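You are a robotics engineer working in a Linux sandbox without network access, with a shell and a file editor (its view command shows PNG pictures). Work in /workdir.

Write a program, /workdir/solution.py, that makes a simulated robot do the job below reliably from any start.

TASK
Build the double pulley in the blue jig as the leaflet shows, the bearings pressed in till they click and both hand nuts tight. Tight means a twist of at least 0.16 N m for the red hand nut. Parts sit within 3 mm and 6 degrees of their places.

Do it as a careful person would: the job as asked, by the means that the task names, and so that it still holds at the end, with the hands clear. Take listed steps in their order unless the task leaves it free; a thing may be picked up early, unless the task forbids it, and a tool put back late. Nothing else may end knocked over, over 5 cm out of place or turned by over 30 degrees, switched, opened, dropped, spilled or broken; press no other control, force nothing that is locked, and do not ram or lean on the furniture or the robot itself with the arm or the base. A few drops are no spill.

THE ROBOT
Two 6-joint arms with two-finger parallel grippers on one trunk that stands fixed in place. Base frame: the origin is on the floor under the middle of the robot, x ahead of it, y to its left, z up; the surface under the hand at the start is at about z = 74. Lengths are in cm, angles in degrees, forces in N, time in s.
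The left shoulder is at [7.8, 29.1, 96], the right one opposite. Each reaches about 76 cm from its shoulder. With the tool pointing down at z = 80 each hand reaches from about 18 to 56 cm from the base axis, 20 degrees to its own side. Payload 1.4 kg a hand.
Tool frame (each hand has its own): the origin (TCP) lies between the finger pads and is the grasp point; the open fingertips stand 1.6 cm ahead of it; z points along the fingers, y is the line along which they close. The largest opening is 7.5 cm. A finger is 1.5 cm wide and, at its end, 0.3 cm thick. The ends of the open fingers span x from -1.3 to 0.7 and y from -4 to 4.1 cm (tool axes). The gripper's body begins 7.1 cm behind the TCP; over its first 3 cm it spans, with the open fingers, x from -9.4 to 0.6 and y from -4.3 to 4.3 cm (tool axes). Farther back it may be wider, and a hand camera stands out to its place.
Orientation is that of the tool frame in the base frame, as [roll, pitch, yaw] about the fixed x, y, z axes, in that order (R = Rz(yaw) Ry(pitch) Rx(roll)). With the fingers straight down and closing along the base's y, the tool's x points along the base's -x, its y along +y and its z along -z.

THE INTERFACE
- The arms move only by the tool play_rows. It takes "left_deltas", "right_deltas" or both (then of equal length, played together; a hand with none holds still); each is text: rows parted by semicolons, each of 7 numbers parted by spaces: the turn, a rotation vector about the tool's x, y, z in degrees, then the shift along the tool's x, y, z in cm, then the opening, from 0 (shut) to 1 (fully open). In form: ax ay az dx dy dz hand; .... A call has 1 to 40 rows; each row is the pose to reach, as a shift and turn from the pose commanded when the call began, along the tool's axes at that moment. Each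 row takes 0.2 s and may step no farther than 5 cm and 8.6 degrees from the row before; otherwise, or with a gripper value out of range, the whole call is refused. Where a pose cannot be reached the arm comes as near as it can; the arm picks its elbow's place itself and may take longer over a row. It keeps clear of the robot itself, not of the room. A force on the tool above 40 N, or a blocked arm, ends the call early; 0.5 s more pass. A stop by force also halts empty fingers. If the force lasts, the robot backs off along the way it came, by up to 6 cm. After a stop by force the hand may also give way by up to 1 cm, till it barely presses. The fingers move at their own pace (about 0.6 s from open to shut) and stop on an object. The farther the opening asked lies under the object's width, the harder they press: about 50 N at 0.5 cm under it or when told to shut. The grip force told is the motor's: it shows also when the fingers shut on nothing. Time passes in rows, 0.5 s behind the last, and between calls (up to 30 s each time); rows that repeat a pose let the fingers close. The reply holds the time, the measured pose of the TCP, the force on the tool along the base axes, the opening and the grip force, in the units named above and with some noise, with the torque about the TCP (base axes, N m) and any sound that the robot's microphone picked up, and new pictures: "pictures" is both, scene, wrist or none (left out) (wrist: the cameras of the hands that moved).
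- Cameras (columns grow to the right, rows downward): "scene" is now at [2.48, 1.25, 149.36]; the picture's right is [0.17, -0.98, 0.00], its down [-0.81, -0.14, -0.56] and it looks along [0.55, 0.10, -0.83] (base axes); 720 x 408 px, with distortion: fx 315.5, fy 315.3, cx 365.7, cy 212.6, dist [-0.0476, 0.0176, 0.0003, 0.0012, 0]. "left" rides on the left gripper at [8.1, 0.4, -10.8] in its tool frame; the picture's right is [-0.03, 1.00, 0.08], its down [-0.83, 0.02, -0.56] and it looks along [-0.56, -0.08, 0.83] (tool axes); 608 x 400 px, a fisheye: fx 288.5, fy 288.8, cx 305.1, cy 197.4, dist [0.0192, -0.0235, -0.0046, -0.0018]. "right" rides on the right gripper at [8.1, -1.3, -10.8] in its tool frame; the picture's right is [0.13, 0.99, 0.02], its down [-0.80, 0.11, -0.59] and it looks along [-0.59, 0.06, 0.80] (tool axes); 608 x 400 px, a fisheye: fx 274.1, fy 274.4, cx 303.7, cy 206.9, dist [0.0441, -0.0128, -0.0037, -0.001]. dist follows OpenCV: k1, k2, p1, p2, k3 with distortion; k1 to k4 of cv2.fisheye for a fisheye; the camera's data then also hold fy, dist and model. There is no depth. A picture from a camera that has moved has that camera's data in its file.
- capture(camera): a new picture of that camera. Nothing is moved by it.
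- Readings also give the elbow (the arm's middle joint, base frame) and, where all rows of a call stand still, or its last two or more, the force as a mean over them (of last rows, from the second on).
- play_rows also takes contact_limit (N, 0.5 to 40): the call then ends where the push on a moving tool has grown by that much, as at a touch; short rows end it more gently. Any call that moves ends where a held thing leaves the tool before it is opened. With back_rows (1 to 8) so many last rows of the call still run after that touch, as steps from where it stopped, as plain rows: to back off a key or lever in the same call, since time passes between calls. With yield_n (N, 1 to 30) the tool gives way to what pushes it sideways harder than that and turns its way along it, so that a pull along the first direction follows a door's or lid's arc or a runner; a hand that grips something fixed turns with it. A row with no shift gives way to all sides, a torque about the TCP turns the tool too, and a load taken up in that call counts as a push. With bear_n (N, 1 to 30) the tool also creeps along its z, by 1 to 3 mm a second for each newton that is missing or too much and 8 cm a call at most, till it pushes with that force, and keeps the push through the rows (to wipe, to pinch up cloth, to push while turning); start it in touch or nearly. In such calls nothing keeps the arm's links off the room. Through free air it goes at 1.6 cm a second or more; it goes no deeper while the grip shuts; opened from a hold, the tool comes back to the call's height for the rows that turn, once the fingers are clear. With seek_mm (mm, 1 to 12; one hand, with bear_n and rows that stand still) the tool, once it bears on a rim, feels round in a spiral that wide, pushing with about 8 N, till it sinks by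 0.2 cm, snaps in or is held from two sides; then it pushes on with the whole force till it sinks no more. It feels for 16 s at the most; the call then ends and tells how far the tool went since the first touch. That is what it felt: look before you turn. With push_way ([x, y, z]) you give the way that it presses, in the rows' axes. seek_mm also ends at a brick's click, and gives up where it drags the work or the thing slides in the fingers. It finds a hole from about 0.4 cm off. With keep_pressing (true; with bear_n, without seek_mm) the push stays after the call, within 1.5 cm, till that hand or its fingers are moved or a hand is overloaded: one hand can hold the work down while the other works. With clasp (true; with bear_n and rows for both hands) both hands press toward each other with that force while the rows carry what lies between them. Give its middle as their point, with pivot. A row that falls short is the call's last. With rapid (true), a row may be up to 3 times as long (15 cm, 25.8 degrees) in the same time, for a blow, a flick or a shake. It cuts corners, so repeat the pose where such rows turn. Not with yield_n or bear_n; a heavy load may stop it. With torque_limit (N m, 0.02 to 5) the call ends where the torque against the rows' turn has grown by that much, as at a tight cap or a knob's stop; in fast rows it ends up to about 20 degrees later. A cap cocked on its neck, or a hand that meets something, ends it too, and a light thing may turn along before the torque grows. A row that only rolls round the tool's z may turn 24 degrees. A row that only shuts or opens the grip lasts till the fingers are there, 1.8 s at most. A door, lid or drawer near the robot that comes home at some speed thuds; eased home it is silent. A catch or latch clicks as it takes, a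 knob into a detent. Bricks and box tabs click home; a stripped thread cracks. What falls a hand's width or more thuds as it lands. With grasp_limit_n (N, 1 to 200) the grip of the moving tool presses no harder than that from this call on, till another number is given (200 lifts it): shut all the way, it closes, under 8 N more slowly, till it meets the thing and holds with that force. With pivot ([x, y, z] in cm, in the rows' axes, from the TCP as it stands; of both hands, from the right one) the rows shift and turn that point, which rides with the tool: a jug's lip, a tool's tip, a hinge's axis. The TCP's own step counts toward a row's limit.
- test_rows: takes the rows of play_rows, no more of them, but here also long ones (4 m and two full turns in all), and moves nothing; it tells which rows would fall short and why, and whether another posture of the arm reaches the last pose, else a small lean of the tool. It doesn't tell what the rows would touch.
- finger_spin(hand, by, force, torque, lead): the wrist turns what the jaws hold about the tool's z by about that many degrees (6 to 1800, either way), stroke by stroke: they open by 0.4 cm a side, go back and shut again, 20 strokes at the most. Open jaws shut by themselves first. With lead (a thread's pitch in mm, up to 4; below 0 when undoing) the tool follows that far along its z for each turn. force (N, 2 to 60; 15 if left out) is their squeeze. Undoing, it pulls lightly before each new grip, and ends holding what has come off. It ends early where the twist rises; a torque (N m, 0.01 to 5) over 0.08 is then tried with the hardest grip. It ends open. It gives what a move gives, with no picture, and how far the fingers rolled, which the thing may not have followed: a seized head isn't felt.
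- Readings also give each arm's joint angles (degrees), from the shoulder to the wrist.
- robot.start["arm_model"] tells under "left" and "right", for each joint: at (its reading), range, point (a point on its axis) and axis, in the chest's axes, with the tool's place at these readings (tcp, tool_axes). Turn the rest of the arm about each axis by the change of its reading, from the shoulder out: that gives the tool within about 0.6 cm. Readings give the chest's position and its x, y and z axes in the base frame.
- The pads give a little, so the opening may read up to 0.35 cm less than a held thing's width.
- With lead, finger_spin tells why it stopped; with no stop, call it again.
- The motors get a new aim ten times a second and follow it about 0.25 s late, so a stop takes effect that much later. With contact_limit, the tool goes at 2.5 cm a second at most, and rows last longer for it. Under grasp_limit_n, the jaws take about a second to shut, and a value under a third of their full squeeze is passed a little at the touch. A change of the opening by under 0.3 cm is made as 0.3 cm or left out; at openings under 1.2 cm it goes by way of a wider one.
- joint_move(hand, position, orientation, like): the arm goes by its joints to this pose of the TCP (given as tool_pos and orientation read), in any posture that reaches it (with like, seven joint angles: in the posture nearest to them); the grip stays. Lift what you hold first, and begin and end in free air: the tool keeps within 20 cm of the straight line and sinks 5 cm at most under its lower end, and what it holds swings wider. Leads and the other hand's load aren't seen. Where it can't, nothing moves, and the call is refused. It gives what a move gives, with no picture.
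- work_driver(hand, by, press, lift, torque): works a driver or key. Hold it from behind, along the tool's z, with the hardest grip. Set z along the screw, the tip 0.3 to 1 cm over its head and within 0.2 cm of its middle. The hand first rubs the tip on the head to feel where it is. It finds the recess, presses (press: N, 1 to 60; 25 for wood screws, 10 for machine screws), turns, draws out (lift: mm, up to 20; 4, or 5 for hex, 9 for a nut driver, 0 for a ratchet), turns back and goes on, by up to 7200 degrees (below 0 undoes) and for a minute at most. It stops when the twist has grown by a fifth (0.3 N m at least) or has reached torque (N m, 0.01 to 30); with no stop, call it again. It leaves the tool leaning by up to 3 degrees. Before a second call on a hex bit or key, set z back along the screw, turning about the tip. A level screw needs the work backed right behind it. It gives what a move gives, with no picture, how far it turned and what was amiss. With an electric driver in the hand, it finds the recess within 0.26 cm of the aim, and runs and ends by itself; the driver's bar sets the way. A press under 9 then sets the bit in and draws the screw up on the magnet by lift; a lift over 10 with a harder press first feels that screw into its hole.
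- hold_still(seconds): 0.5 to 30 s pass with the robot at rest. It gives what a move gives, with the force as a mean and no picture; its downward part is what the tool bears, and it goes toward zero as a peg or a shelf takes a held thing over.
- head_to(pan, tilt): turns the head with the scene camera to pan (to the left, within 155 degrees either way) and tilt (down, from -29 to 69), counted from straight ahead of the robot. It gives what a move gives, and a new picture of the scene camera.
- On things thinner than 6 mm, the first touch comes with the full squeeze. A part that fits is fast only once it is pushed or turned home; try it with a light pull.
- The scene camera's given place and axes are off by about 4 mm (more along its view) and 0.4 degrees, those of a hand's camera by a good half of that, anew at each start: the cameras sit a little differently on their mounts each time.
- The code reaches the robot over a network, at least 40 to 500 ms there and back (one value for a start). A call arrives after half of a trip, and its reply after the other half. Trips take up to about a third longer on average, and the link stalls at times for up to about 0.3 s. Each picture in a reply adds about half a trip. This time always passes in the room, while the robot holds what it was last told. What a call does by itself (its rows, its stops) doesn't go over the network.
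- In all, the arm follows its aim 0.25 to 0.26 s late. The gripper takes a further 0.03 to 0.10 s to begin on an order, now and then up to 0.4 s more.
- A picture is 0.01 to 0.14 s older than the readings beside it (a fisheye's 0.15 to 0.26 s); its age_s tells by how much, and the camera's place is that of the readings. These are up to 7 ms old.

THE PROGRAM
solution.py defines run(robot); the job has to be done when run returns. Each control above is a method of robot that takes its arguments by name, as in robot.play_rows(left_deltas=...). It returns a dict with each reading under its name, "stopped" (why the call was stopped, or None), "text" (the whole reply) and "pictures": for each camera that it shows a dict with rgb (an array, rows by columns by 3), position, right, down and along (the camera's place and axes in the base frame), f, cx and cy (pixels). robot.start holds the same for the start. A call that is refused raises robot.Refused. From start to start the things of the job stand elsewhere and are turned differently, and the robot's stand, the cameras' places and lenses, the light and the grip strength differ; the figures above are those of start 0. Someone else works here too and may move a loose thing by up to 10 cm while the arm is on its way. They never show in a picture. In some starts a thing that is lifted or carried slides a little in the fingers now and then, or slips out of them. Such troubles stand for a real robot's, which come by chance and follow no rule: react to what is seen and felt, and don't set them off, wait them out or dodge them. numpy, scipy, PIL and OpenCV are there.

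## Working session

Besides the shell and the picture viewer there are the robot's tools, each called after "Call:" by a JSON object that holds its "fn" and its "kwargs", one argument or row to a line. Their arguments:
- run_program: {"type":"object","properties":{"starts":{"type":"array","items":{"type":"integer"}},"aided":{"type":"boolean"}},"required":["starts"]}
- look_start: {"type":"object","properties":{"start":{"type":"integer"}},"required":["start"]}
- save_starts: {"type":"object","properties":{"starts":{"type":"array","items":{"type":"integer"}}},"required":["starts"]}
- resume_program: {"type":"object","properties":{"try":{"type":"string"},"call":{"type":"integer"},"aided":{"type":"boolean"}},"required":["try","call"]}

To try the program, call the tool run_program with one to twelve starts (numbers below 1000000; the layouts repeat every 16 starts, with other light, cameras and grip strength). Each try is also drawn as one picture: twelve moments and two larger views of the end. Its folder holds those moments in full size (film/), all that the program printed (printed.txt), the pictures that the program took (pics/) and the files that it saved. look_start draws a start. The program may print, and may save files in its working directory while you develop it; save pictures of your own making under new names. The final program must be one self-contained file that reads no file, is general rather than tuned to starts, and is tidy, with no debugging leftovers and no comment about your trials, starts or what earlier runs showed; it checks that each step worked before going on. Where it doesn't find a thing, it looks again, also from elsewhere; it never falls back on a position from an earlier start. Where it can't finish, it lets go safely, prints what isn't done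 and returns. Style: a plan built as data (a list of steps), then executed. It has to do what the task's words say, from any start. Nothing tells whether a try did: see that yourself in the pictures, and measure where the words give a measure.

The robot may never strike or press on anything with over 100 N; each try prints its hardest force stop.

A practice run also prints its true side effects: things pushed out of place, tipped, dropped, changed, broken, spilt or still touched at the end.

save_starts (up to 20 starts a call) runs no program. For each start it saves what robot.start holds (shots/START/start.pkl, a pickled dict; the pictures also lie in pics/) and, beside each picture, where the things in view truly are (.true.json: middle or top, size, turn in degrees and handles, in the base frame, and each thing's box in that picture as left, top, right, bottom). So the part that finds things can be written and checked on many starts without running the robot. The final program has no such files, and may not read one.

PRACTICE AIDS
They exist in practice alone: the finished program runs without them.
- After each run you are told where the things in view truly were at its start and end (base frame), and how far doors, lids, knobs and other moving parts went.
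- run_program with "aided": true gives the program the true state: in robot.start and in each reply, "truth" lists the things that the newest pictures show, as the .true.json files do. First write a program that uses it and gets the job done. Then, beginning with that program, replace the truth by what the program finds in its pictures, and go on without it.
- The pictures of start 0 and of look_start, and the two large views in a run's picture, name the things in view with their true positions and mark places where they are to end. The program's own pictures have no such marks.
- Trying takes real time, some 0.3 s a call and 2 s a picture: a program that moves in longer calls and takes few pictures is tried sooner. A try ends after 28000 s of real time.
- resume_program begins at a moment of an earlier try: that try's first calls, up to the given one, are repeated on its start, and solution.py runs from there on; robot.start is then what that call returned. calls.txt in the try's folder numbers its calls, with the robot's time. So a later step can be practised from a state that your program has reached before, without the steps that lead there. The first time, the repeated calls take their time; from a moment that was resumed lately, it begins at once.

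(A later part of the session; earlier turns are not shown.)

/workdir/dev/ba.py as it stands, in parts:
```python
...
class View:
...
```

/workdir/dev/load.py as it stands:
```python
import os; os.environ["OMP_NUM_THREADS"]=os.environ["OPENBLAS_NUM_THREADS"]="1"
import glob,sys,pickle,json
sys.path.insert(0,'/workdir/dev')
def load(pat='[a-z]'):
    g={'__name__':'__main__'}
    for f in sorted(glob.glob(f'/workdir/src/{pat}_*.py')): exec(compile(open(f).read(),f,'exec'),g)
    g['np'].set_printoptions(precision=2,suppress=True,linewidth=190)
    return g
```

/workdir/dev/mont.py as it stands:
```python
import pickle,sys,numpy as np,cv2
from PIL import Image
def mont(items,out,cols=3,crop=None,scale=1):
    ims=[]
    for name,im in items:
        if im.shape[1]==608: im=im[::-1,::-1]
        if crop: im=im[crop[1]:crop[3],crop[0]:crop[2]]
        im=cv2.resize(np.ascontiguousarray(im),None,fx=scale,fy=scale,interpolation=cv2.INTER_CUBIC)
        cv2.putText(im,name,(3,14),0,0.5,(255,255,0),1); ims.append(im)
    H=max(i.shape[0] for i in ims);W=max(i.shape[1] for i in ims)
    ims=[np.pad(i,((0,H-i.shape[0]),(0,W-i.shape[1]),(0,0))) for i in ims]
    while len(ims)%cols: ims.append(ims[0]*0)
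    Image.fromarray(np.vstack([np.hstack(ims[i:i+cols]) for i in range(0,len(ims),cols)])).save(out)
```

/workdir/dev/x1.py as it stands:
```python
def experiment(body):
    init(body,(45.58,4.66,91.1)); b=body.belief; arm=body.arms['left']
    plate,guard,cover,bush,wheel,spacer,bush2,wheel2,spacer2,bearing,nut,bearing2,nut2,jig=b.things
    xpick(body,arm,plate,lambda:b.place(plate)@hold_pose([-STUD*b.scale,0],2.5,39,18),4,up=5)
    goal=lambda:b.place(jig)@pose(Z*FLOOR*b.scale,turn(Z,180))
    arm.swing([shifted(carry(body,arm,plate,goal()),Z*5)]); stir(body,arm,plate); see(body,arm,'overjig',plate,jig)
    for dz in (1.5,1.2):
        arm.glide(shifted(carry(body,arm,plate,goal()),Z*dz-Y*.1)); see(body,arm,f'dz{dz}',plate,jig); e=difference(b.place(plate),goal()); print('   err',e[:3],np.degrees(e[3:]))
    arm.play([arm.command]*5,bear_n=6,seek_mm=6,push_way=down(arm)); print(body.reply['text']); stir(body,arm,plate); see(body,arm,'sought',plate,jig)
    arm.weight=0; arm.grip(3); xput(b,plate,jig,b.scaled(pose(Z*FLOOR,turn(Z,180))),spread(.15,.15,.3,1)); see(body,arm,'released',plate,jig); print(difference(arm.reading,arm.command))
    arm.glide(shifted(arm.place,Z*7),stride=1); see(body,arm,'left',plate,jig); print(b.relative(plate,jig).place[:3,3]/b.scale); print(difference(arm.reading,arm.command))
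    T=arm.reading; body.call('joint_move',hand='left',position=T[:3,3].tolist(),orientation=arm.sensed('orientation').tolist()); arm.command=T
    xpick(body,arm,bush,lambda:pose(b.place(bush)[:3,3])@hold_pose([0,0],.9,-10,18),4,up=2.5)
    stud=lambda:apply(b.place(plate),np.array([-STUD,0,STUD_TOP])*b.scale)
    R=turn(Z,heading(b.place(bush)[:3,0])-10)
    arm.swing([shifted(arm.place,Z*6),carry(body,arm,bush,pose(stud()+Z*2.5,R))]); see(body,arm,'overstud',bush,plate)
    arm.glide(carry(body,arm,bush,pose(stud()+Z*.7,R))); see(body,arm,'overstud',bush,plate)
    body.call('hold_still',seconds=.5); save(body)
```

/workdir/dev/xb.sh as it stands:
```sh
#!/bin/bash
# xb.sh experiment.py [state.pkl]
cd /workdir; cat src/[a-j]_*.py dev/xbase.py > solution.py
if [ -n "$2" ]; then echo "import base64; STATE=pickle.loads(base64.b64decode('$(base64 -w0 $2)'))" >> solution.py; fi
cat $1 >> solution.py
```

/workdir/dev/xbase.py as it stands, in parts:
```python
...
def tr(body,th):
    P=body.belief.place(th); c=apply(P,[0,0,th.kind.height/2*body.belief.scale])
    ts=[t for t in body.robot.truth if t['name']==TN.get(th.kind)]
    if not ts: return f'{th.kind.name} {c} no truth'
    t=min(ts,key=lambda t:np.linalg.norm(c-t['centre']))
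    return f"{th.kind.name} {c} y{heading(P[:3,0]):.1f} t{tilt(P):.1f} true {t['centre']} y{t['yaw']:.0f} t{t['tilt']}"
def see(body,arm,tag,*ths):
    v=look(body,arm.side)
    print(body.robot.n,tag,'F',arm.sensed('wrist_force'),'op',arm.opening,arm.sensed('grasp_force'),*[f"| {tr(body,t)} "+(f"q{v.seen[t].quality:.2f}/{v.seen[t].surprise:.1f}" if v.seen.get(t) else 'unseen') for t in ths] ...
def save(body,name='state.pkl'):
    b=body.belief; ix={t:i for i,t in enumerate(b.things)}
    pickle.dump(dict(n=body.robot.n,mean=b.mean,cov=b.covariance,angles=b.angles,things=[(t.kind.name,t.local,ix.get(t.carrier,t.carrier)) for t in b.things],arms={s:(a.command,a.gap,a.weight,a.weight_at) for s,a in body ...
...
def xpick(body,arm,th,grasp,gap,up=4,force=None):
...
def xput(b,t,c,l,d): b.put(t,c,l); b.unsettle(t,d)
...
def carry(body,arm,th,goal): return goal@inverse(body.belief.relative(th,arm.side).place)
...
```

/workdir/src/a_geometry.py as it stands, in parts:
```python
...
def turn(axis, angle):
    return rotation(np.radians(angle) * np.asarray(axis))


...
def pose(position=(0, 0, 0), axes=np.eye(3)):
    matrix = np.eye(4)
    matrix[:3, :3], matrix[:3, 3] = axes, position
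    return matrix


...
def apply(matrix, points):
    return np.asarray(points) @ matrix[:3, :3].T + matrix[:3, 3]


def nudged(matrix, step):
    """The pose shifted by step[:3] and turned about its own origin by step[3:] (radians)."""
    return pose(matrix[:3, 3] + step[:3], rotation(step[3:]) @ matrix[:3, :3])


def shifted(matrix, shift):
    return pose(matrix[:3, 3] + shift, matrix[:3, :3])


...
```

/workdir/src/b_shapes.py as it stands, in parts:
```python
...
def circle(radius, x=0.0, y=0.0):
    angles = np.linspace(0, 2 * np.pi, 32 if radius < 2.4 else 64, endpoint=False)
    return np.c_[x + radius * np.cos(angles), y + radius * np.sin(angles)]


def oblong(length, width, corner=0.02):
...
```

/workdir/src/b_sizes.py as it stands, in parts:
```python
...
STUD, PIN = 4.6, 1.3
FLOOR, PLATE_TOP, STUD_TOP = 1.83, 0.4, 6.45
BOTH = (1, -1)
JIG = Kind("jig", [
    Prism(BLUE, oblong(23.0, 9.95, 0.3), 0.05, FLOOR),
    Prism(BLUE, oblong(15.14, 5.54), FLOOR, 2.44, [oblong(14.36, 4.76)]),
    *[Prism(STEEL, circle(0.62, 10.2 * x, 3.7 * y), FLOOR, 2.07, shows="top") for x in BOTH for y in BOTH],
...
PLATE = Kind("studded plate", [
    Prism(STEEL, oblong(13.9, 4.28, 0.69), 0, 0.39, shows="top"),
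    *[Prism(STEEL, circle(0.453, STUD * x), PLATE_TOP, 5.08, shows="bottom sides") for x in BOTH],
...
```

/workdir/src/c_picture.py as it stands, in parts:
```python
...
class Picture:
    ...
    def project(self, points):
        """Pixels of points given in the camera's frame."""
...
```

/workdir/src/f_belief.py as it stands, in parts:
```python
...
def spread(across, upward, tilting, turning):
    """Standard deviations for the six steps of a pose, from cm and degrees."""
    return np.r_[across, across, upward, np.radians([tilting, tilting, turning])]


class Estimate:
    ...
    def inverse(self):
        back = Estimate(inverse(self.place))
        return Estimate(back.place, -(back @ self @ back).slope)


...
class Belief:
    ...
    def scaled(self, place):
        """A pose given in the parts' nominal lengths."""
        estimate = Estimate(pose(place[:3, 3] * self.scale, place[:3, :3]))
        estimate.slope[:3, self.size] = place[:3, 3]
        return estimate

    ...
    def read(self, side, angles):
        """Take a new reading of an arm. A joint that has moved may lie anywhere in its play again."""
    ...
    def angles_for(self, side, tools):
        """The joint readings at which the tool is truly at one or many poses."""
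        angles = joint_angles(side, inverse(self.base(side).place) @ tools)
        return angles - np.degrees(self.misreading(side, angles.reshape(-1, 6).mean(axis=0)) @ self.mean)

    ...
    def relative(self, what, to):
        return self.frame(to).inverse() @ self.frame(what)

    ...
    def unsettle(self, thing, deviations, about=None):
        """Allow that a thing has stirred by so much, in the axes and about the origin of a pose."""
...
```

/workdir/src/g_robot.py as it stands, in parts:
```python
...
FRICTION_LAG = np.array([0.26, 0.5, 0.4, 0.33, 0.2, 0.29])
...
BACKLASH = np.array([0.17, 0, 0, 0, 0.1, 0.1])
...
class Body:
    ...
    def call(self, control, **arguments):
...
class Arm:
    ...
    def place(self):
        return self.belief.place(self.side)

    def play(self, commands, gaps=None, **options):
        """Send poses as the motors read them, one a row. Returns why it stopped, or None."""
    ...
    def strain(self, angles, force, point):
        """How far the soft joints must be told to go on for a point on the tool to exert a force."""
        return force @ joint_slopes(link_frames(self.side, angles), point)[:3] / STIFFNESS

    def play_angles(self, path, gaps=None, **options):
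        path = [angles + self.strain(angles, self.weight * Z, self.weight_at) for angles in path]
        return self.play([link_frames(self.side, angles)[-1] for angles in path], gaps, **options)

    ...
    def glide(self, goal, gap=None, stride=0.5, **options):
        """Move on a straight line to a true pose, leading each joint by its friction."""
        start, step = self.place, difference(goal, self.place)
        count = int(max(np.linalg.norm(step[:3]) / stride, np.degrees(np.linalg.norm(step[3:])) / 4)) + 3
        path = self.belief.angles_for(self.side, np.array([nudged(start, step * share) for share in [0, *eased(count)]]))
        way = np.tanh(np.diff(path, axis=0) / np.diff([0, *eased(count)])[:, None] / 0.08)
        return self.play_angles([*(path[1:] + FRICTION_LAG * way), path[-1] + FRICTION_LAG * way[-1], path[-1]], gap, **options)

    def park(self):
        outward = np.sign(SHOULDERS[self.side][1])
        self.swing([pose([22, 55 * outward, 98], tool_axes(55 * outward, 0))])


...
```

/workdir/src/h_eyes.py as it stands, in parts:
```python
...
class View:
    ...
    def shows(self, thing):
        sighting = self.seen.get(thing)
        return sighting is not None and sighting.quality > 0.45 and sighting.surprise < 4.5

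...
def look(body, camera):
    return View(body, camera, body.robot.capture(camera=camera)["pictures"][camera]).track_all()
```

```bash
cd /workdir
python3 - <<'EOF'
p='src/g_robot.py'; s=open(p).read()
s=s.replace('''    def park(self):''','''    def rub(self, centre, point, push, radius, twist=0.0, turns=4):
        """Bear down lightly on a point of the tool and circle round a true pose, outward and back."""
        shares = np.linspace(0, 1, 8 * turns + 1)
        sizes, phases = np.interp(shares, [0, 0.7, 1], [0, 1, 0]), 2 * np.pi * turns * shares
        steps = np.zeros((len(shares), 6))
        steps[:, [0, 1, 5]] = np.c_[radius * np.cos(phases), radius * np.sin(phases), np.radians(twist) * np.sin(0.62 * phases)]
        tools = [nudged(centre @ pose(point), size * step) @ pose(-point) for size, step in zip(sizes, steps)]
        path = self.belief.angles_for(self.side, np.array(tools))
        leads = (FRICTION_LAG + BACKLASH) * np.tanh(np.diff(path, axis=0) / 0.05)
        pressed = self.strain(path[0], -push * Z, point)
        return self.play_angles([*(path[1:] + leads + pressed), path[-1] + pressed])

    def park(self):''')
open(p,'w').write(s)
p='dev/x1.py'; s=open(p).read()
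a=s.index("    arm.play([arm.command]*5,bear"); b=s.index("    xpick(body,arm,bush")
s=s[:a]+'''    arm.glide(shifted(carry(body,arm,plate,goal()),Z*.2)); see(body,arm,'landed',plate,jig)
    arm.rub(carry(body,arm,plate,goal()),arm.weight_at,.5,.5,2); see(body,arm,'rubbed',plate,jig)
    arm.weight=0; arm.play_angles([arm.angles]*2,3); xput(b,plate,jig,b.scaled(pose(Z*FLOOR,turn(Z,180))),spread(.15,.15,.3,1)); see(body,arm,'released',plate,jig)
    arm.glide(shifted(arm.place,Z*7),stride=1); see(body,arm,'left',plate,jig); print(b.relative(plate,jig).place[:3,3]/b.scale)
'''+s[b:]
s+='''    for i,(dx,dy) in enumerate([(0,0),(0,0),(0,0),(.2,0),(-.2,0),(0,.2),(0,-.2),(.35,0),(-.35,0),(0,.35),(0,-.35)]):
        G=lambda z:carry(body,arm,bush,pose(stud()+[dx,dy,z],R))
        def rel(): return b.place(bush)[:3,3]-stud()
        arm.glide(G(.6)); b.unsettle(plate,spread(.05,0,0,.3)); see(body,arm,f'above {dx} {dy}',bush,plate)
        arm.glide(G(-.4),stride=.15); look(body,'left'); print('      landed',rel(),tr(body,bush))
        if rel()[2]>-.2:
            arm.rub(G(0),arm.weight_at,1.5,.5); look(body,'left'); print('      rubbed',rel(),tr(body,bush))
        arm.glide(shifted(arm.place,Z*(.6-rel()[2])))
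'''
open(p,'w').write(s)
EOF
dev/xb.sh dev/x1.py
```

```text
(no output)
```

Call:
{"fn": "run_program", "kwargs": {
  "starts": [6],
  "aided": true
}}

```text
start 6: the program ran to its end; ended at 254 s after 117 calls; force stops 0; side effects: pb bush0 is still touched; picture: runs/013_start6/film.png
truly, at the start (base frame, cm): studded side plate middle [54.4, 37.4, 76.4], turned -11.0 degrees; orange cable guard middle [33.5, 27.5, 75.3], turned -29.0 degrees; drilled side plate middle [51.9, -21.8, 74.6], turned -65.0 degrees; brass bush middle [46.6, 24.8, 74.3], turned -55.0 degrees; black pulley wheel middle [37.9, 35.9, 74.3], turned -4.0 degrees; white spacer middle [45.1, 19.1, 73.7], turned 48.0 degrees; brass bush middle [31.6, 13.5, 74.3], turned 45.0 degrees; black pulley wheel middle [39.2, -21.2, 74.3], turned 107.0 degrees; white spacer middle [36.8, -9.8, 73.7], turned -110.0 degrees; ball bearing middle [53.0, 8.4, 73.7], turned -149.0 degrees; red hand nut middle [32.4, -31.1, 74.4], turned -173.0 degrees; ball bearing middle [30.9, 8.7, 73.7], turned -105.0 degrees; red hand nut middle [33.0, 0.2, 74.4], turned 67.0 degrees; plate rest middle [52.2, -22.1, 73.8], turned -92.0 degrees
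truly, at the end (base frame, cm): studded side plate middle [45.6, 4.2, 78.7], turned -88.0 degrees; orange cable guard middle [33.5, 27.5, 75.3], turned -29.0 degrees; drilled side plate middle [51.9, -21.8, 74.6], turned -65.0 degrees; brass bush middle [45.4, 8.9, 82.9], turned -67.0 degrees; black pulley wheel middle [37.9, 35.9, 74.3], turned -4.0 degrees; white spacer middle [45.1, 19.1, 73.7], turned 48.0 degrees; brass bush middle [31.6, 13.5, 74.3], turned 45.0 degrees; black pulley wheel middle [39.2, -21.2, 74.3], turned 107.0 degrees; white spacer middle [36.8, -9.8, 73.7], turned -110.0 degrees; ball bearing middle [53.0, 8.4, 73.7], turned -149.0 degrees; red hand nut middle [32.4, -31.1, 74.4], turned -173.0 degrees; ball bearing middle [30.9, 8.7, 73.7], turned -105.0 degrees; red hand nut middle [33.0, 0.2, 74.4], turned 67.0 degrees; leaflet middle [72.0, 3.9, 86.0], turned -99.0 degrees; plate rest middle [52.2, -22.1, 73.8], turned -92.0 degrees
h [45.44  9.03 82.63] y-66.2 t0.8 true [45.4, 9.0, 82.7] y-67 t2
      rubbed [-0.16 -0.01  0.24] bush [45.32  9.14 82.61] y-66.1 t0.1 true [45.3, 9.1, 82.6] y-67 t1
81 above 0 0.2 F [-0.20  1.30 -0.40] op 1.62 56.6 | bush [45.47  9.28 82.92] y-66.2 t0.3 true [45.4, 9.3, 82.9] y-67 t1 q0.55/0.5 | studded plate [45.55  4.69 78.20] y-89.0 t0.0 true [45.6, 4.1, 78.7] y-88 t3 q0.65/8.6
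      landed [ 0.14  0.01  0.28] bush [45.61  9.15 82.65] y-66.2 t0.5 true [45.6, 9.2, 82.6] y-67 t2
      rubbed [-0.02  0.19  0.25] bush [45.45  9.34 82.62] y-66.2 t0.2 true [45.4, 9.3, 82.6] y-67 t1
88 above 0 -0.2 F [-1.70  0.90 -1.00] op 1.62 56.9 | bush [45.51  8.93 82.95] y-66.0 t0.1 true [45.5, 8.9, 83.0] y-67 t1 q0.55/2.8 | studded plate [45.55  4.69 78.20] y-89.0 t0.0 true [45.6, 4.1, 78.7] y-88 t3 q0.65/8.7
      landed [-0.10 -0.40 -0.24] bush [45.37  8.75 82.13] y-66.3 t0.3 true [45.4, 8.9, 82.1] y-67 t1
93 above 0.35 0 F [ 0.00  0.40 -0.90] op 1.62 57.1 | bush [45.76  9.19 83.01] y-66.1 t0.1 true [45.7, 9.2, 83.0] y-67 t1 q0.54/0.4 | studded plate [45.55  4.69 78.20] y-89.0 t0.0 true [45.6, 4.2, 78.7] y-88 t3 q0.67/8.3
      landed [ 0.47 -0.07  0.28] bush [45.94  9.08 82.65] y-65.9 t0.5 true [45.9, 9.1, 82.6] y-67 t2
      rubbed [ 0.49  0.06  0.23] bush [45.96  9.20 82.59] y-65.9 t0.5 true [45.9, 9.2, 82.6] y-67 t1
100 above -0.35 0 F [-0.50  0.30 -0.20] op 1.62 56.9 | bush [45.04  9.14 82.94] y-66.2 t0.2 true [45.0, 9.1, 83.0] y-67 t1 q0.57/0.9 | studded plate [45.55  4.69 78.20] y-89.0 t0.0 true [45.6, 4.2, 78.7] y-88 t3 q0.65/7.8
      landed [-0.45 -0.01  0.24] bush [45.03  9.14 82.61] y-66.1 t0.2 true [45.0, 9.1, 82.6] y-67 t1
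      rubbed [-0.33  0.19  0.20] bush [45.14  9.33 82.57] y-65.8 t0.6 true [45.1, 9.3, 82.6] y-67 t1
107 above 0 0.35 F [ 0.00  0.70 -0.60] op 1.62 57.4 | bush [45.19  9.49 82.95] y-66.2 t0.6 true [45.3, 9.4, 82.8] y-67 t1 q0.52/2.4 | studded plate [45.55  4.69 78.20] y-89.0 t0.0 true [45.6, 4.2, 78.7] y-88 t3 q0.66/8.5
      landed [ 0.02  0.29  0.21] bush [45.48  9.44 82.57] y-66.1 t0.3 true [45.4, 9.4, 82.6] y-67 t1
      rubbed [ 0.19  0.37  0.21] bush [45.66  9.51 82.58] y-66.2 t0.5 true [45.6, 9.6, 82.6] y-67 t1
114 above 0 -0.35 F [ 0.50 -0.40 -0.60] op 1.62 56.4 | bush [45.47  8.86 82.90] y-66.0 t0.2 true [45.4, 8.9, 82.9] y-67 t1 q0.55/0.7 | studded plate [45.55  4.69 78.20] y-89.0 t0.0 true [45.6, 4.2, 78.7] y-88 t3 q0.67/8.2
      landed [-0.05 -0.27 -0.44] bush [45.43  8.87 81.92] y-66.0 t0.1 true [45.4, 8.9, 81.9] y-67 t1
```

```bash
cd /workdir && sed -n '15,22p;30,50p' runs/013_start6/printed.txt | cut -c1-230
```

```text
   err [-0.09 -0.23  1.23] [ 0.08 -0.00 -0.12]
23 landed F [-4.60  2.90 -0.80] op 0.87 57.1 | studded plate [45.49  4.34 78.95] y-89.5 t0.7 true [45.7, 4.3, 78.9] y-89 t1 q0.62/6.9 | jig [45.57  4.70 74.49] no truth q0.56/0.4
25 rubbed F [-4.70  1.60  0.70] op 0.87 56.9 | studded plate [45.42  4.20 78.71] y-89.4 t0.9 true [45.6, 4.1, 78.8] y-88 t3 q0.40/5.3 | jig [45.57  4.69 74.49] no truth q0.48/1.0
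27 released F [ 0.90  0.70 -0.20] op 2.97 0.0 | studded plate [45.57  4.69 78.20] y-89.2 t0.0 true [45.6, 4.1, 78.7] y-88 t3 q0.56/5.9 | jig [45.57  4.69 74.49] no truth q0.48/2.3
29 left F [ 5.50 -2.30  0.20] op 2.97 0.0 | studded plate [45.58  4.69 78.20] y-89.2 t0.0 true [45.6, 4.1, 78.7] y-88 t3 q0.62/7.7 | jig [45.58  4.69 74.49] no truth q0.58/1.7
[ 0.00  0.00  1.83]
31 over F [ 2.10 -1.30  0.00] op 3.97 0.0 | bush [46.68 24.81 74.34] y-55.9 t0.0 true [46.6, 24.8, 74.3] y-55 t0 q0.68/1.1
33 near F [-0.70 -0.30  0.40] op 3.97 0.0 | bush [46.66 24.80 74.34] y-55.6 t0.0 true [46.6, 24.8, 74.3] y-55 t0 q0.69/1.2
43 overstud F [-3.90  2.60 -1.60] op 1.62 56.9 | bush [45.33  9.17 82.74] y-66.3 t0.5 true [45.4, 9.2, 82.7] y-66 t1 q0.52/2.9 | studded plate [45.55  4.69 78.20] y-89.1 t0.0 true [45.6, 4.1, 78.7] y-88 t3 q0.31/4.5
saved state.pkl at call 44
46 above 0 0 F [-3.80  2.80 -0.30] op 1.62 57.5 | bush [45.45  9.11 82.73] y-65.9 t0.3 true [45.5, 9.1, 82.7] y-66 t1 q0.53/1.6 | studded plate [45.55  4.69 78.20] y-89.1 t0.0 true [45.6, 4.1, 78.7] y-88 t3 q0.65/8.7
      landed [ 0.02  0.00  0.33] bush [45.50  9.15 82.69] y-66.1 t0.2 true [45.5, 9.1, 82.6] y-66 t1
      rubbed [ 0.03 -0.03  0.31] bush [45.51  9.12 82.67] y-66.1 t0.4 true [45.5, 9.1, 82.6] y-66 t1
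53 above 0 0 F [-1.00 -0.30  0.00] op 1.62 56.9 | bush [45.49  9.19 82.76] y-66.0 t0.3 true [45.5, 9.1, 82.7] y-66 t1 q0.56/3.5 | studded plate [45.55  4.69 78.20] y-89.1 t0.0 true [45.6, 4.1, 78.7] y-88 t3 q0.62/8.6
      landed [ 0.07 -0.00  0.28] bush [45.55  9.14 82.65] y-66.0 t0.1 true [45.5, 9.1, 82.6] y-66 t1
      rubbed [ 0.05 -0.03  0.30] bush [45.52  9.11 82.67] y-66.2 t0.5 true [45.5, 9.2, 82.6] y-66 t1
60 above 0 0 F [ 1.70 -0.80 -0.40] op 1.62 57.4 | bush [45.51  9.14 82.85] y-66.0 t0.2 true [45.5, 9.1, 82.8] y-66 t1 q0.53/1.8 | studded plate [45.55  4.69 78.20] y-89.1 t0.0 true [45.6, 4.1, 78.7] y-88 t3 q0.61/8.5
      landed [ 0.05 -0.06  0.29] bush [45.53  9.09 82.66] y-66.2 t0.0 true [45.5, 9.1, 82.6] y-66 t1
      rubbed [ 0.07 -0.02  0.25] bush [45.54  9.13 82.62] y-66.2 t0.2 true [45.5, 9.1, 82.6] y-66 t1
67 above 0.2 0 F [ 1.40 -0.70 -1.80] op 1.62 57.2 | bush [45.62  9.14 82.80] y-66.2 t0.2 true [45.6, 9.2, 82.8] y-66 t1 q0.53/1.3 | studded plate [45.55  4.69 78.20] y-89.1 t0.0 true [45.6, 4.1, 78.7] y-88 t3 q0.64/8.6
      landed [ 0.24  0.14  0.22] bush [45.72  9.29 82.59] y-66.0 t0.1 true [45.6, 9.2, 82.6] y-66 t1
      rubbed [ 0.25  0.01  0.25] bush [45.72  9.15 82.62] y-66.1 t0.3 true [45.7, 9.1, 82.6] y-66 t1
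74 above -0.2 0 F [-0.50 -0.40 -0.70] op 1.62 56.8 | bush [45.09  9.20 82.76] y-66.2 t0.2 true [45.1, 9.2, 82.8] y-66 t1 q0.57/0.7 | studded plate [45.55  4.69 78.20] y-89.1 t0.0 true [45.6, 4.1, 78.7] y-88 t3 q0.69/8.1
      landed [-0.03 -0.13  0.26] bush [45.44  9.03 82.63] y-66.2 t0.8 true [45.4, 9.0, 82.7] y-67 t2
      rubbed [-0.16 -0.01  0.24] bush [45.32  9.14 82.61] y-66.1 t0.1 true [45.3, 9.1, 82.6] y-67 t1
81 above 0 0.2 F [-0.20  1.30 -0.40] op 1.62 56.6 | bush [45.47  9.28 82.92] y-66.2 t0.3 true [45.4, 9.3, 82.9] y-67 t1 q0.55/0.5 | studded plate [45.55  4.69 78.20] y-89.0 t0.0 true [45.6, 4.1, 78.7] y-88 t3 q0.65/8.6
      landed [ 0.14  0.01  0.28] bush [45.61  9.15 82.65] y-66.2 t0.5 true [45.6, 9.2, 82.6] y-67 t2
      rubbed [-0.02  0.19  0.25] bush [45.45  9.34 82.62] y-66.2 t0.2 true [45.4, 9.3, 82.6] y-67 t1
88 above 0 -0.2 F [-1.70  0.90 -1.00] op 1.62 56.9 | bush [45.51  8.93 82.95] y-66.0 t0.1 true [45.5, 8.9, 83.0] y-67 t1 q0.55/2.8 | studded plate [45.55  4.69 78.20] y-89.0 t0.0 true [45.6, 4.1, 78.7] y-88 t3 q0.65/8.7
```

```bash
cd /workdir && cat > dev/t2.py <<'EOF'
from replay import *
exec(open('/workdir/dev/ba.py').read())
os.chdir('/workdir')
D,W,C=pickle.load(open('dev/ba2.pkl','rb'))
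L=pickle.load(open('runs/007_start6/log.pkl','rb'))
V=[View(n,r) for n,r,c in pickle.load(open('runs/006_start6/log.pkl','rb'))+L if not n.startswith(('fing','other','small'))]
for v,c in zip(V,C): v.C=c[2]
T=W['things'][13][1]
d=[np.linalg.norm(v.C[:3,3]+v.C[:3,2]*16-T[:3,3]) for v in V]
o=np.argsort(d)[:8]; ims=[]
k=32; xs=np.arange(-12,12,1/k); ys=np.arange(4.6,-4.6,-1/k); G=np.stack([*np.meshgrid(xs,ys),np.full((len(ys),len(xs)),2.7)],-1)
for i in o:
    v=V[i]; M=rel(v.C,T,W['s']); px=v.p.project(apply(M,G)).astype(np.float32)
    im=cv2.remap(v.raw,px,None,cv2.INTER_CUBIC)
    for x in (-7.7,-7.1,7.1,7.7):
        for y in (-2.9,-2.3,2.3,2.9): cv2.circle(im,(int((x+12)*k),int((4.6-y)*k)),1,(255,255,0),-1)
    ims.append((v.name+str(inverse(M)[:3,3].round(1)),im))
mont(ims,'dev/v0.png',cols=2)
EOF
cd dev; python3 t2.py
```

```text
(no output)
```

View /workdir/dev/v0.png

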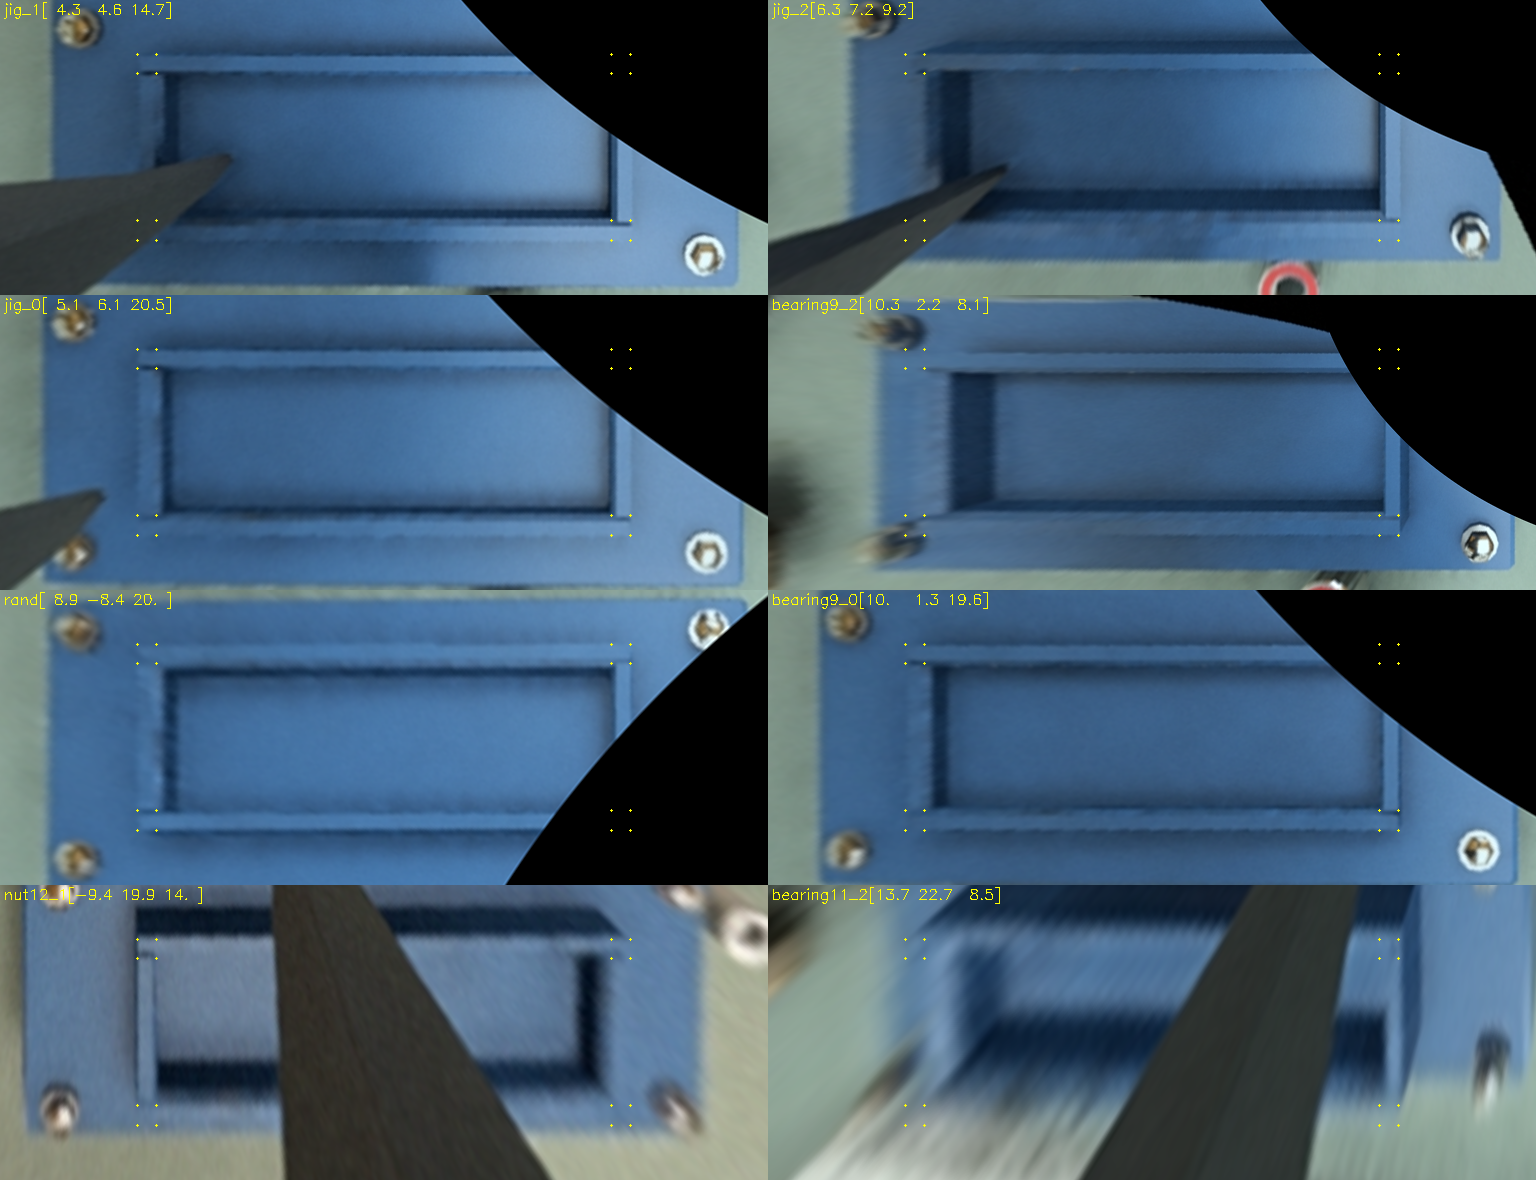

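```bash
cd /workdir && sed -n '7,15p' runs/013_start6/printed.txt | cut -c1-230; python3 - <<'EOF'
p='src/b_sizes.py'; s=open(p).read()
s=s.replace("oblong(13.9, 4.28, 0.69), 0, 0.39","oblong(13.96, 4.36, 0.69), 0, 0.33").replace("= 1.83, 0.4","= 1.9, 0.4").replace("0.05, FLOOR)","0.05, 1.83)").replace("FLOOR, 2.","1.83, 2.")
open(p,'w').write(s)
p='dev/x1.py'; s=open(p).read()
s=s.replace("Z*dz-Y*.1","Z*dz+Y*.1").replace("Z*.2))","Z*.2+Y*.15),stride=.15)")
s=s.replace("see(body,arm,f'above {dx} {dy}',bush,plate)","v=look(body,'left'); print(dx,dy,rel(),tr(body,plate),v.shows(plate))").replace("G(.6)","G(.5)")
s=s.replace("    body.call('hold_still',seconds=.5); save(body)\n","    body.call('hold_still',seconds=.5); save(body)\n")
s=s.replace("    xpick(body,arm,bush","    body.call('hold_still',seconds=.5); save(body,'s0.pkl')\n    xpick(body,arm,bush")
open(p,'w').write(s)
EOF
dev/xb.sh dev/x1.py
```

```text
13 shut F [ 0.10 -1.00 -0.70] op 0.87 57.2 | studded plate [54.39 37.30 76.43] y-10.7 t0.1 true [54.4, 37.3, 76.4] y-10 t0 q0.85/0.5
   lift err [-0.17  0.19 -0.10 -0.18 -0.05 -0.05] per N [ 0.00 -0.34 -0.23 -0.53  0.07 -0.06]
15 lifted F [ 0.50  0.90 -2.80] op 0.87 56.7 | studded plate [54.46 37.31 81.32] y-10.7 t0.1 true [54.5, 37.3, 81.2] y-10 t0 q0.85/1.3
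   in hand [-2.40 -2.77  5.23]
17 overjig F [-0.80  0.00 -3.60] op 0.87 57.5 | studded plate [45.47  4.85 82.65] y-88.9 t0.9 true [45.5, 4.7, 82.6] y-88 t1 q0.58/3.7 | jig [45.57  4.70 74.49] no truth q0.55/2.8
19 dz1.5 F [-4.60  2.30 -2.30] op 0.87 56.9 | studded plate [45.61  4.54 79.82] y-88.9 t0.3 true [45.7, 4.3, 79.8] y-89 t0 q0.57/3.6 | jig [45.57  4.70 74.49] no truth q0.49/0.8
   err [ 0.05 -0.14  1.62] [ 0.20 -0.21  0.19]
21 dz1.2 F [-0.90  0.00 -3.60] op 0.87 56.3 | studded plate [45.48  4.46 79.43] y-89.3 t0.1 true [45.5, 4.3, 79.3] y-89 t0 q0.59/3.1 | jig [45.57  4.69 74.49] no truth q0.52/1.1
   err [-0.09 -0.23  1.23] [ 0.08 -0.00 -0.12]
```

Call:
{"fn": "run_program", "kwargs": {
  "starts": [6],
  "aided": true
}}

```text
start 6: the program ran to its end; ended at 227 s after 112 calls; force stops 0; side effects: pb bush0 is still touched; picture: runs/014_start6/film.png
truly, at the start (base frame, cm): studded side plate middle [54.4, 37.4, 76.4], turned -11.0 degrees; orange cable guard middle [33.5, 27.5, 75.3], turned -29.0 degrees; drilled side plate middle [51.9, -21.8, 74.6], turned -65.0 degrees; brass bush middle [46.6, 24.8, 74.3], turned -55.0 degrees; black pulley wheel middle [37.9, 35.9, 74.3], turned -4.0 degrees; white spacer middle [45.1, 19.1, 73.7], turned 48.0 degrees; brass bush middle [31.6, 13.5, 74.3], turned 45.0 degrees; black pulley wheel middle [39.2, -21.2, 74.3], turned 107.0 degrees; white spacer middle [36.8, -9.8, 73.7], turned -110.0 degrees; ball bearing middle [53.0, 8.4, 73.7], turned -149.0 degrees; red hand nut middle [32.4, -31.1, 74.4], turned -173.0 degrees; ball bearing middle [30.9, 8.7, 73.7], turned -105.0 degrees; red hand nut middle [33.0, 0.2, 74.4], turned 67.0 degrees; plate rest middle [52.2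, -22.1, 73.8], turned -92.0 degrees
truly, at the end (base frame, cm): studded side plate middle [45.5, 4.7, 78.3], turned -89.0 degrees; orange cable guard middle [33.5, 27.5, 75.3], turned -29.0 degrees; drilled side plate middle [51.9, -21.8, 74.6], turned -65.0 degrees; brass bush middle [45.2, 8.9, 83.0], turned -67.0 degrees; black pulley wheel middle [37.9, 35.9, 74.3], turned -4.0 degrees; white spacer middle [45.1, 19.1, 73.7], turned 48.0 degrees; brass bush middle [31.6, 13.5, 74.3], turned 45.0 degrees; black pulley wheel middle [39.2, -21.2, 74.3], turned 107.0 degrees; white spacer middle [36.8, -9.8, 73.7], turned -110.0 degrees; ball bearing middle [53.0, 8.4, 73.7], turned -149.0 degrees; red hand nut middle [32.4, -31.1, 74.4], turned -173.0 degrees; ball bearing middle [30.9, 8.7, 73.7], turned -105.0 degrees; red hand nut middle [33.0, 0.2, 74.4], turned 67.0 degrees; leaflet middle [72.0, 3.9, 86.0], turned -99.0 degrees; plate rest middle [52.2, -22.1, 73.8], turned -92.0 degrees
0 True
      landed [-0.09  0.08 -0.50] bush [45.43  9.11 81.96] y-64.9 t0.4 true [45.5, 9.1, 81.9] y-66 t1
0 0 [-0.00  0.15  0.44] studded plate [45.60  4.58 78.30] y-88.8 t0.2 true [45.6, 4.6, 78.3] y-89 t0 True
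      landed [-0.12  0.03 -0.65] bush [45.38  9.06 81.82] y-65.2 t0.3 true [45.4, 9.0, 81.8] y-66 t1
0.2 0 [ 0.32 -0.12  0.58] studded plate [45.59  4.58 78.30] y-88.9 t0.2 true [45.6, 4.6, 78.3] y-88 t0 True
      landed [ 0.14 -0.18  0.06] bush [45.63  8.85 82.52] y-65.3 t0.0 true [45.7, 8.9, 82.5] y-66 t1
      rubbed [-0.16  0.15 -0.32] bush [45.34  9.20 82.14] y-65.0 t1.0 true [45.4, 9.2, 82.1] y-66 t1
-0.2 0 [-0.28  0.21  0.41] studded plate [45.57  4.67 78.30] y-89.1 t0.2 true [45.5, 4.7, 78.3] y-89 t0 True
      landed [-0.10 -0.04 -0.02] bush [45.37  9.10 82.45] y-65.4 t0.5 true [45.4, 9.1, 82.4] y-66 t2
      rubbed [-0.08  0.25 -0.39] bush [45.40  9.38 82.08] y-65.0 t0.4 true [45.3, 9.2, 82.0] y-66 t2
0 0.2 [-0.12  0.31  0.36] studded plate [45.54  4.67 78.30] y-89.2 t0.2 true [45.5, 4.7, 78.3] y-89 t0 True
      landed [ 0.03  0.34 -0.05] bush [45.50  9.47 82.41] y-64.9 t0.4 true [45.4, 9.3, 82.4] y-66 t2
      rubbed [-0.11  0.16 -0.42] bush [45.37  9.29 82.04] y-65.4 t0.4 true [45.3, 9.2, 82.0] y-67 t1
0 -0.2 [-0.11 -0.07  0.42] studded plate [45.54  4.69 78.30] y-89.2 t0.2 true [45.5, 4.7, 78.3] y-89 t0 True
      landed [-0.10  0.02 -0.37] bush [45.38  9.15 82.09] y-65.3 t0.3 true [45.4, 9.1, 82.1] y-66 t1
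0.35 0 [ 0.22  0.16  0.34] studded plate [45.55  4.68 78.30] y-89.2 t0.2 true [45.5, 4.7, 78.3] y-89 t0 True
      landed [ 0.00  0.05 -0.37] bush [45.51  9.19 82.09] y-65.1 t0.6 true [45.5, 9.2, 82.1] y-66 t1
-0.35 0 [-0.43  0.09  0.66] studded plate [45.58  4.69 78.30] y-89.4 t0.2 true [45.5, 4.7, 78.3] y-89 t0 True
      landed [-0.37  0.01  0.04] bush [45.15  9.16 82.50] y-65.2 t0.2 true [45.2, 9.2, 82.5] y-66 t2
      rubbed [-0.15  0.19 -0.07] bush [45.35  9.33 82.39] y-65.1 t0.6 true [45.3, 9.2, 82.4] y-66 t2
0 0.35 [-0.10  0.21  0.46] studded plate [45.55  4.68 78.30] y-89.2 t0.2 true [45.5, 4.7, 78.3] y-89 t0 True
      landed [-0.05  0.12 -0.34] bush [45.44  9.27 82.12] y-65.4 t0.3 true [45.4, 9.3, 82.1] y-67 t2
0 -0.35 [-0.13 -0.34  0.44] studded plate [45.55  4.69 78.30] y-89.3 t0.2 true [45.5, 4.7, 78.3] y-89 t0 True
      landed [-0.15 -0.38  0.07] bush [45.33  8.77 82.53] y-65.2 t0.2 true [45.3, 8.8, 82.5] y-66 t2
      rubbed [-0.17 -0.16  0.08] bush [45.31  8.99 82.54] y-65.3 t0.3 true [45.2, 8.9, 82.5] y-67 t1
```

```bash
cd /workdir && sed -n '9,22p' runs/014_start6/printed.txt | cut -c1-200
```

```text
15 lifted F [ 2.10  1.30 -2.30] op 0.87 56.7 | studded plate [54.46 37.35 81.24] y-11.1 t0.2 true [54.4, 37.3, 81.2] y-11 t0 q0.79/1.7
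   in hand [-2.54 -2.75  5.21]
17 overjig F [-0.10 -0.40 -3.50] op 0.87 57.5 | studded plate [45.57  4.87 82.69] y-88.4 t0.8 true [45.5, 4.8, 82.7] y-88 t1 q0.57/4.0 | jig [45.56  4.70 74.49] no truth q0.54/3.3
19 dz1.5 F [-1.20  0.60 -1.90] op 0.87 56.9 | studded plate [45.51  4.73 79.87] y-88.9 t0.1 true [45.5, 4.6, 79.9] y-89 t0 q0.60/3.2 | jig [45.57  4.70 74.49] no truth q0.49/0.9
   err [-0.05  0.04  1.61] [ 0.04 -0.05  0.16]
21 dz1.2 F [ 1.50 -1.30 -3.60] op 0.87 56.3 | studded plate [45.48  4.64 79.55] y-89.1 t0.1 true [45.5, 4.6, 79.5] y-89 t0 q0.61/3.4 | jig [45.57  4.70 74.49] no truth q0.51/1.1
   err [-0.09 -0.06  1.28] [-0.05 -0.01  0.00]
23 landed F [-0.60  0.50 -2.30] op 0.87 57.1 | studded plate [45.54  4.79 78.51] y-89.3 t0.2 true [45.6, 4.7, 78.5] y-89 t0 q0.72/5.1 | jig [45.58  4.69 74.49] no truth q0.49/2.0
25 rubbed F [-4.90  0.90 -1.70] op 0.87 56.9 | studded plate [45.61  4.75 78.33] y-89.1 t0.2 true [45.6, 4.6, 78.3] y-89 t0 q0.61/4.8 | jig [45.58  4.69 74.49] no truth q0.48/2.0
27 released F [-2.30  1.40 -0.30] op 2.97 0.0 | studded plate [45.64  4.60 78.32] y-88.5 t0.0 true [45.6, 4.6, 78.3] y-89 t0 q0.66/1.2 | jig [45.58  4.68 74.49] no truth q0.50/3.5
29 left F [ 1.80 -0.10  0.10] op 2.97 0.1 | studded plate [45.65  4.56 78.30] y-88.7 t0.1 true [45.6, 4.6, 78.3] y-89 t0 q0.66/2.8 | jig [45.59  4.68 74.49] no truth q0.62/2.4
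[-0.12 -0.07  1.93]
saved s0.pkl at call 30
32 over F [ 1.30 -1.10 -1.30] op 3.97 0.0 | bush [46.66 24.80 74.34] y-55.4 t0.0 true [46.6, 24.8, 74.3] y-55 t0 q0.67/1.1
```

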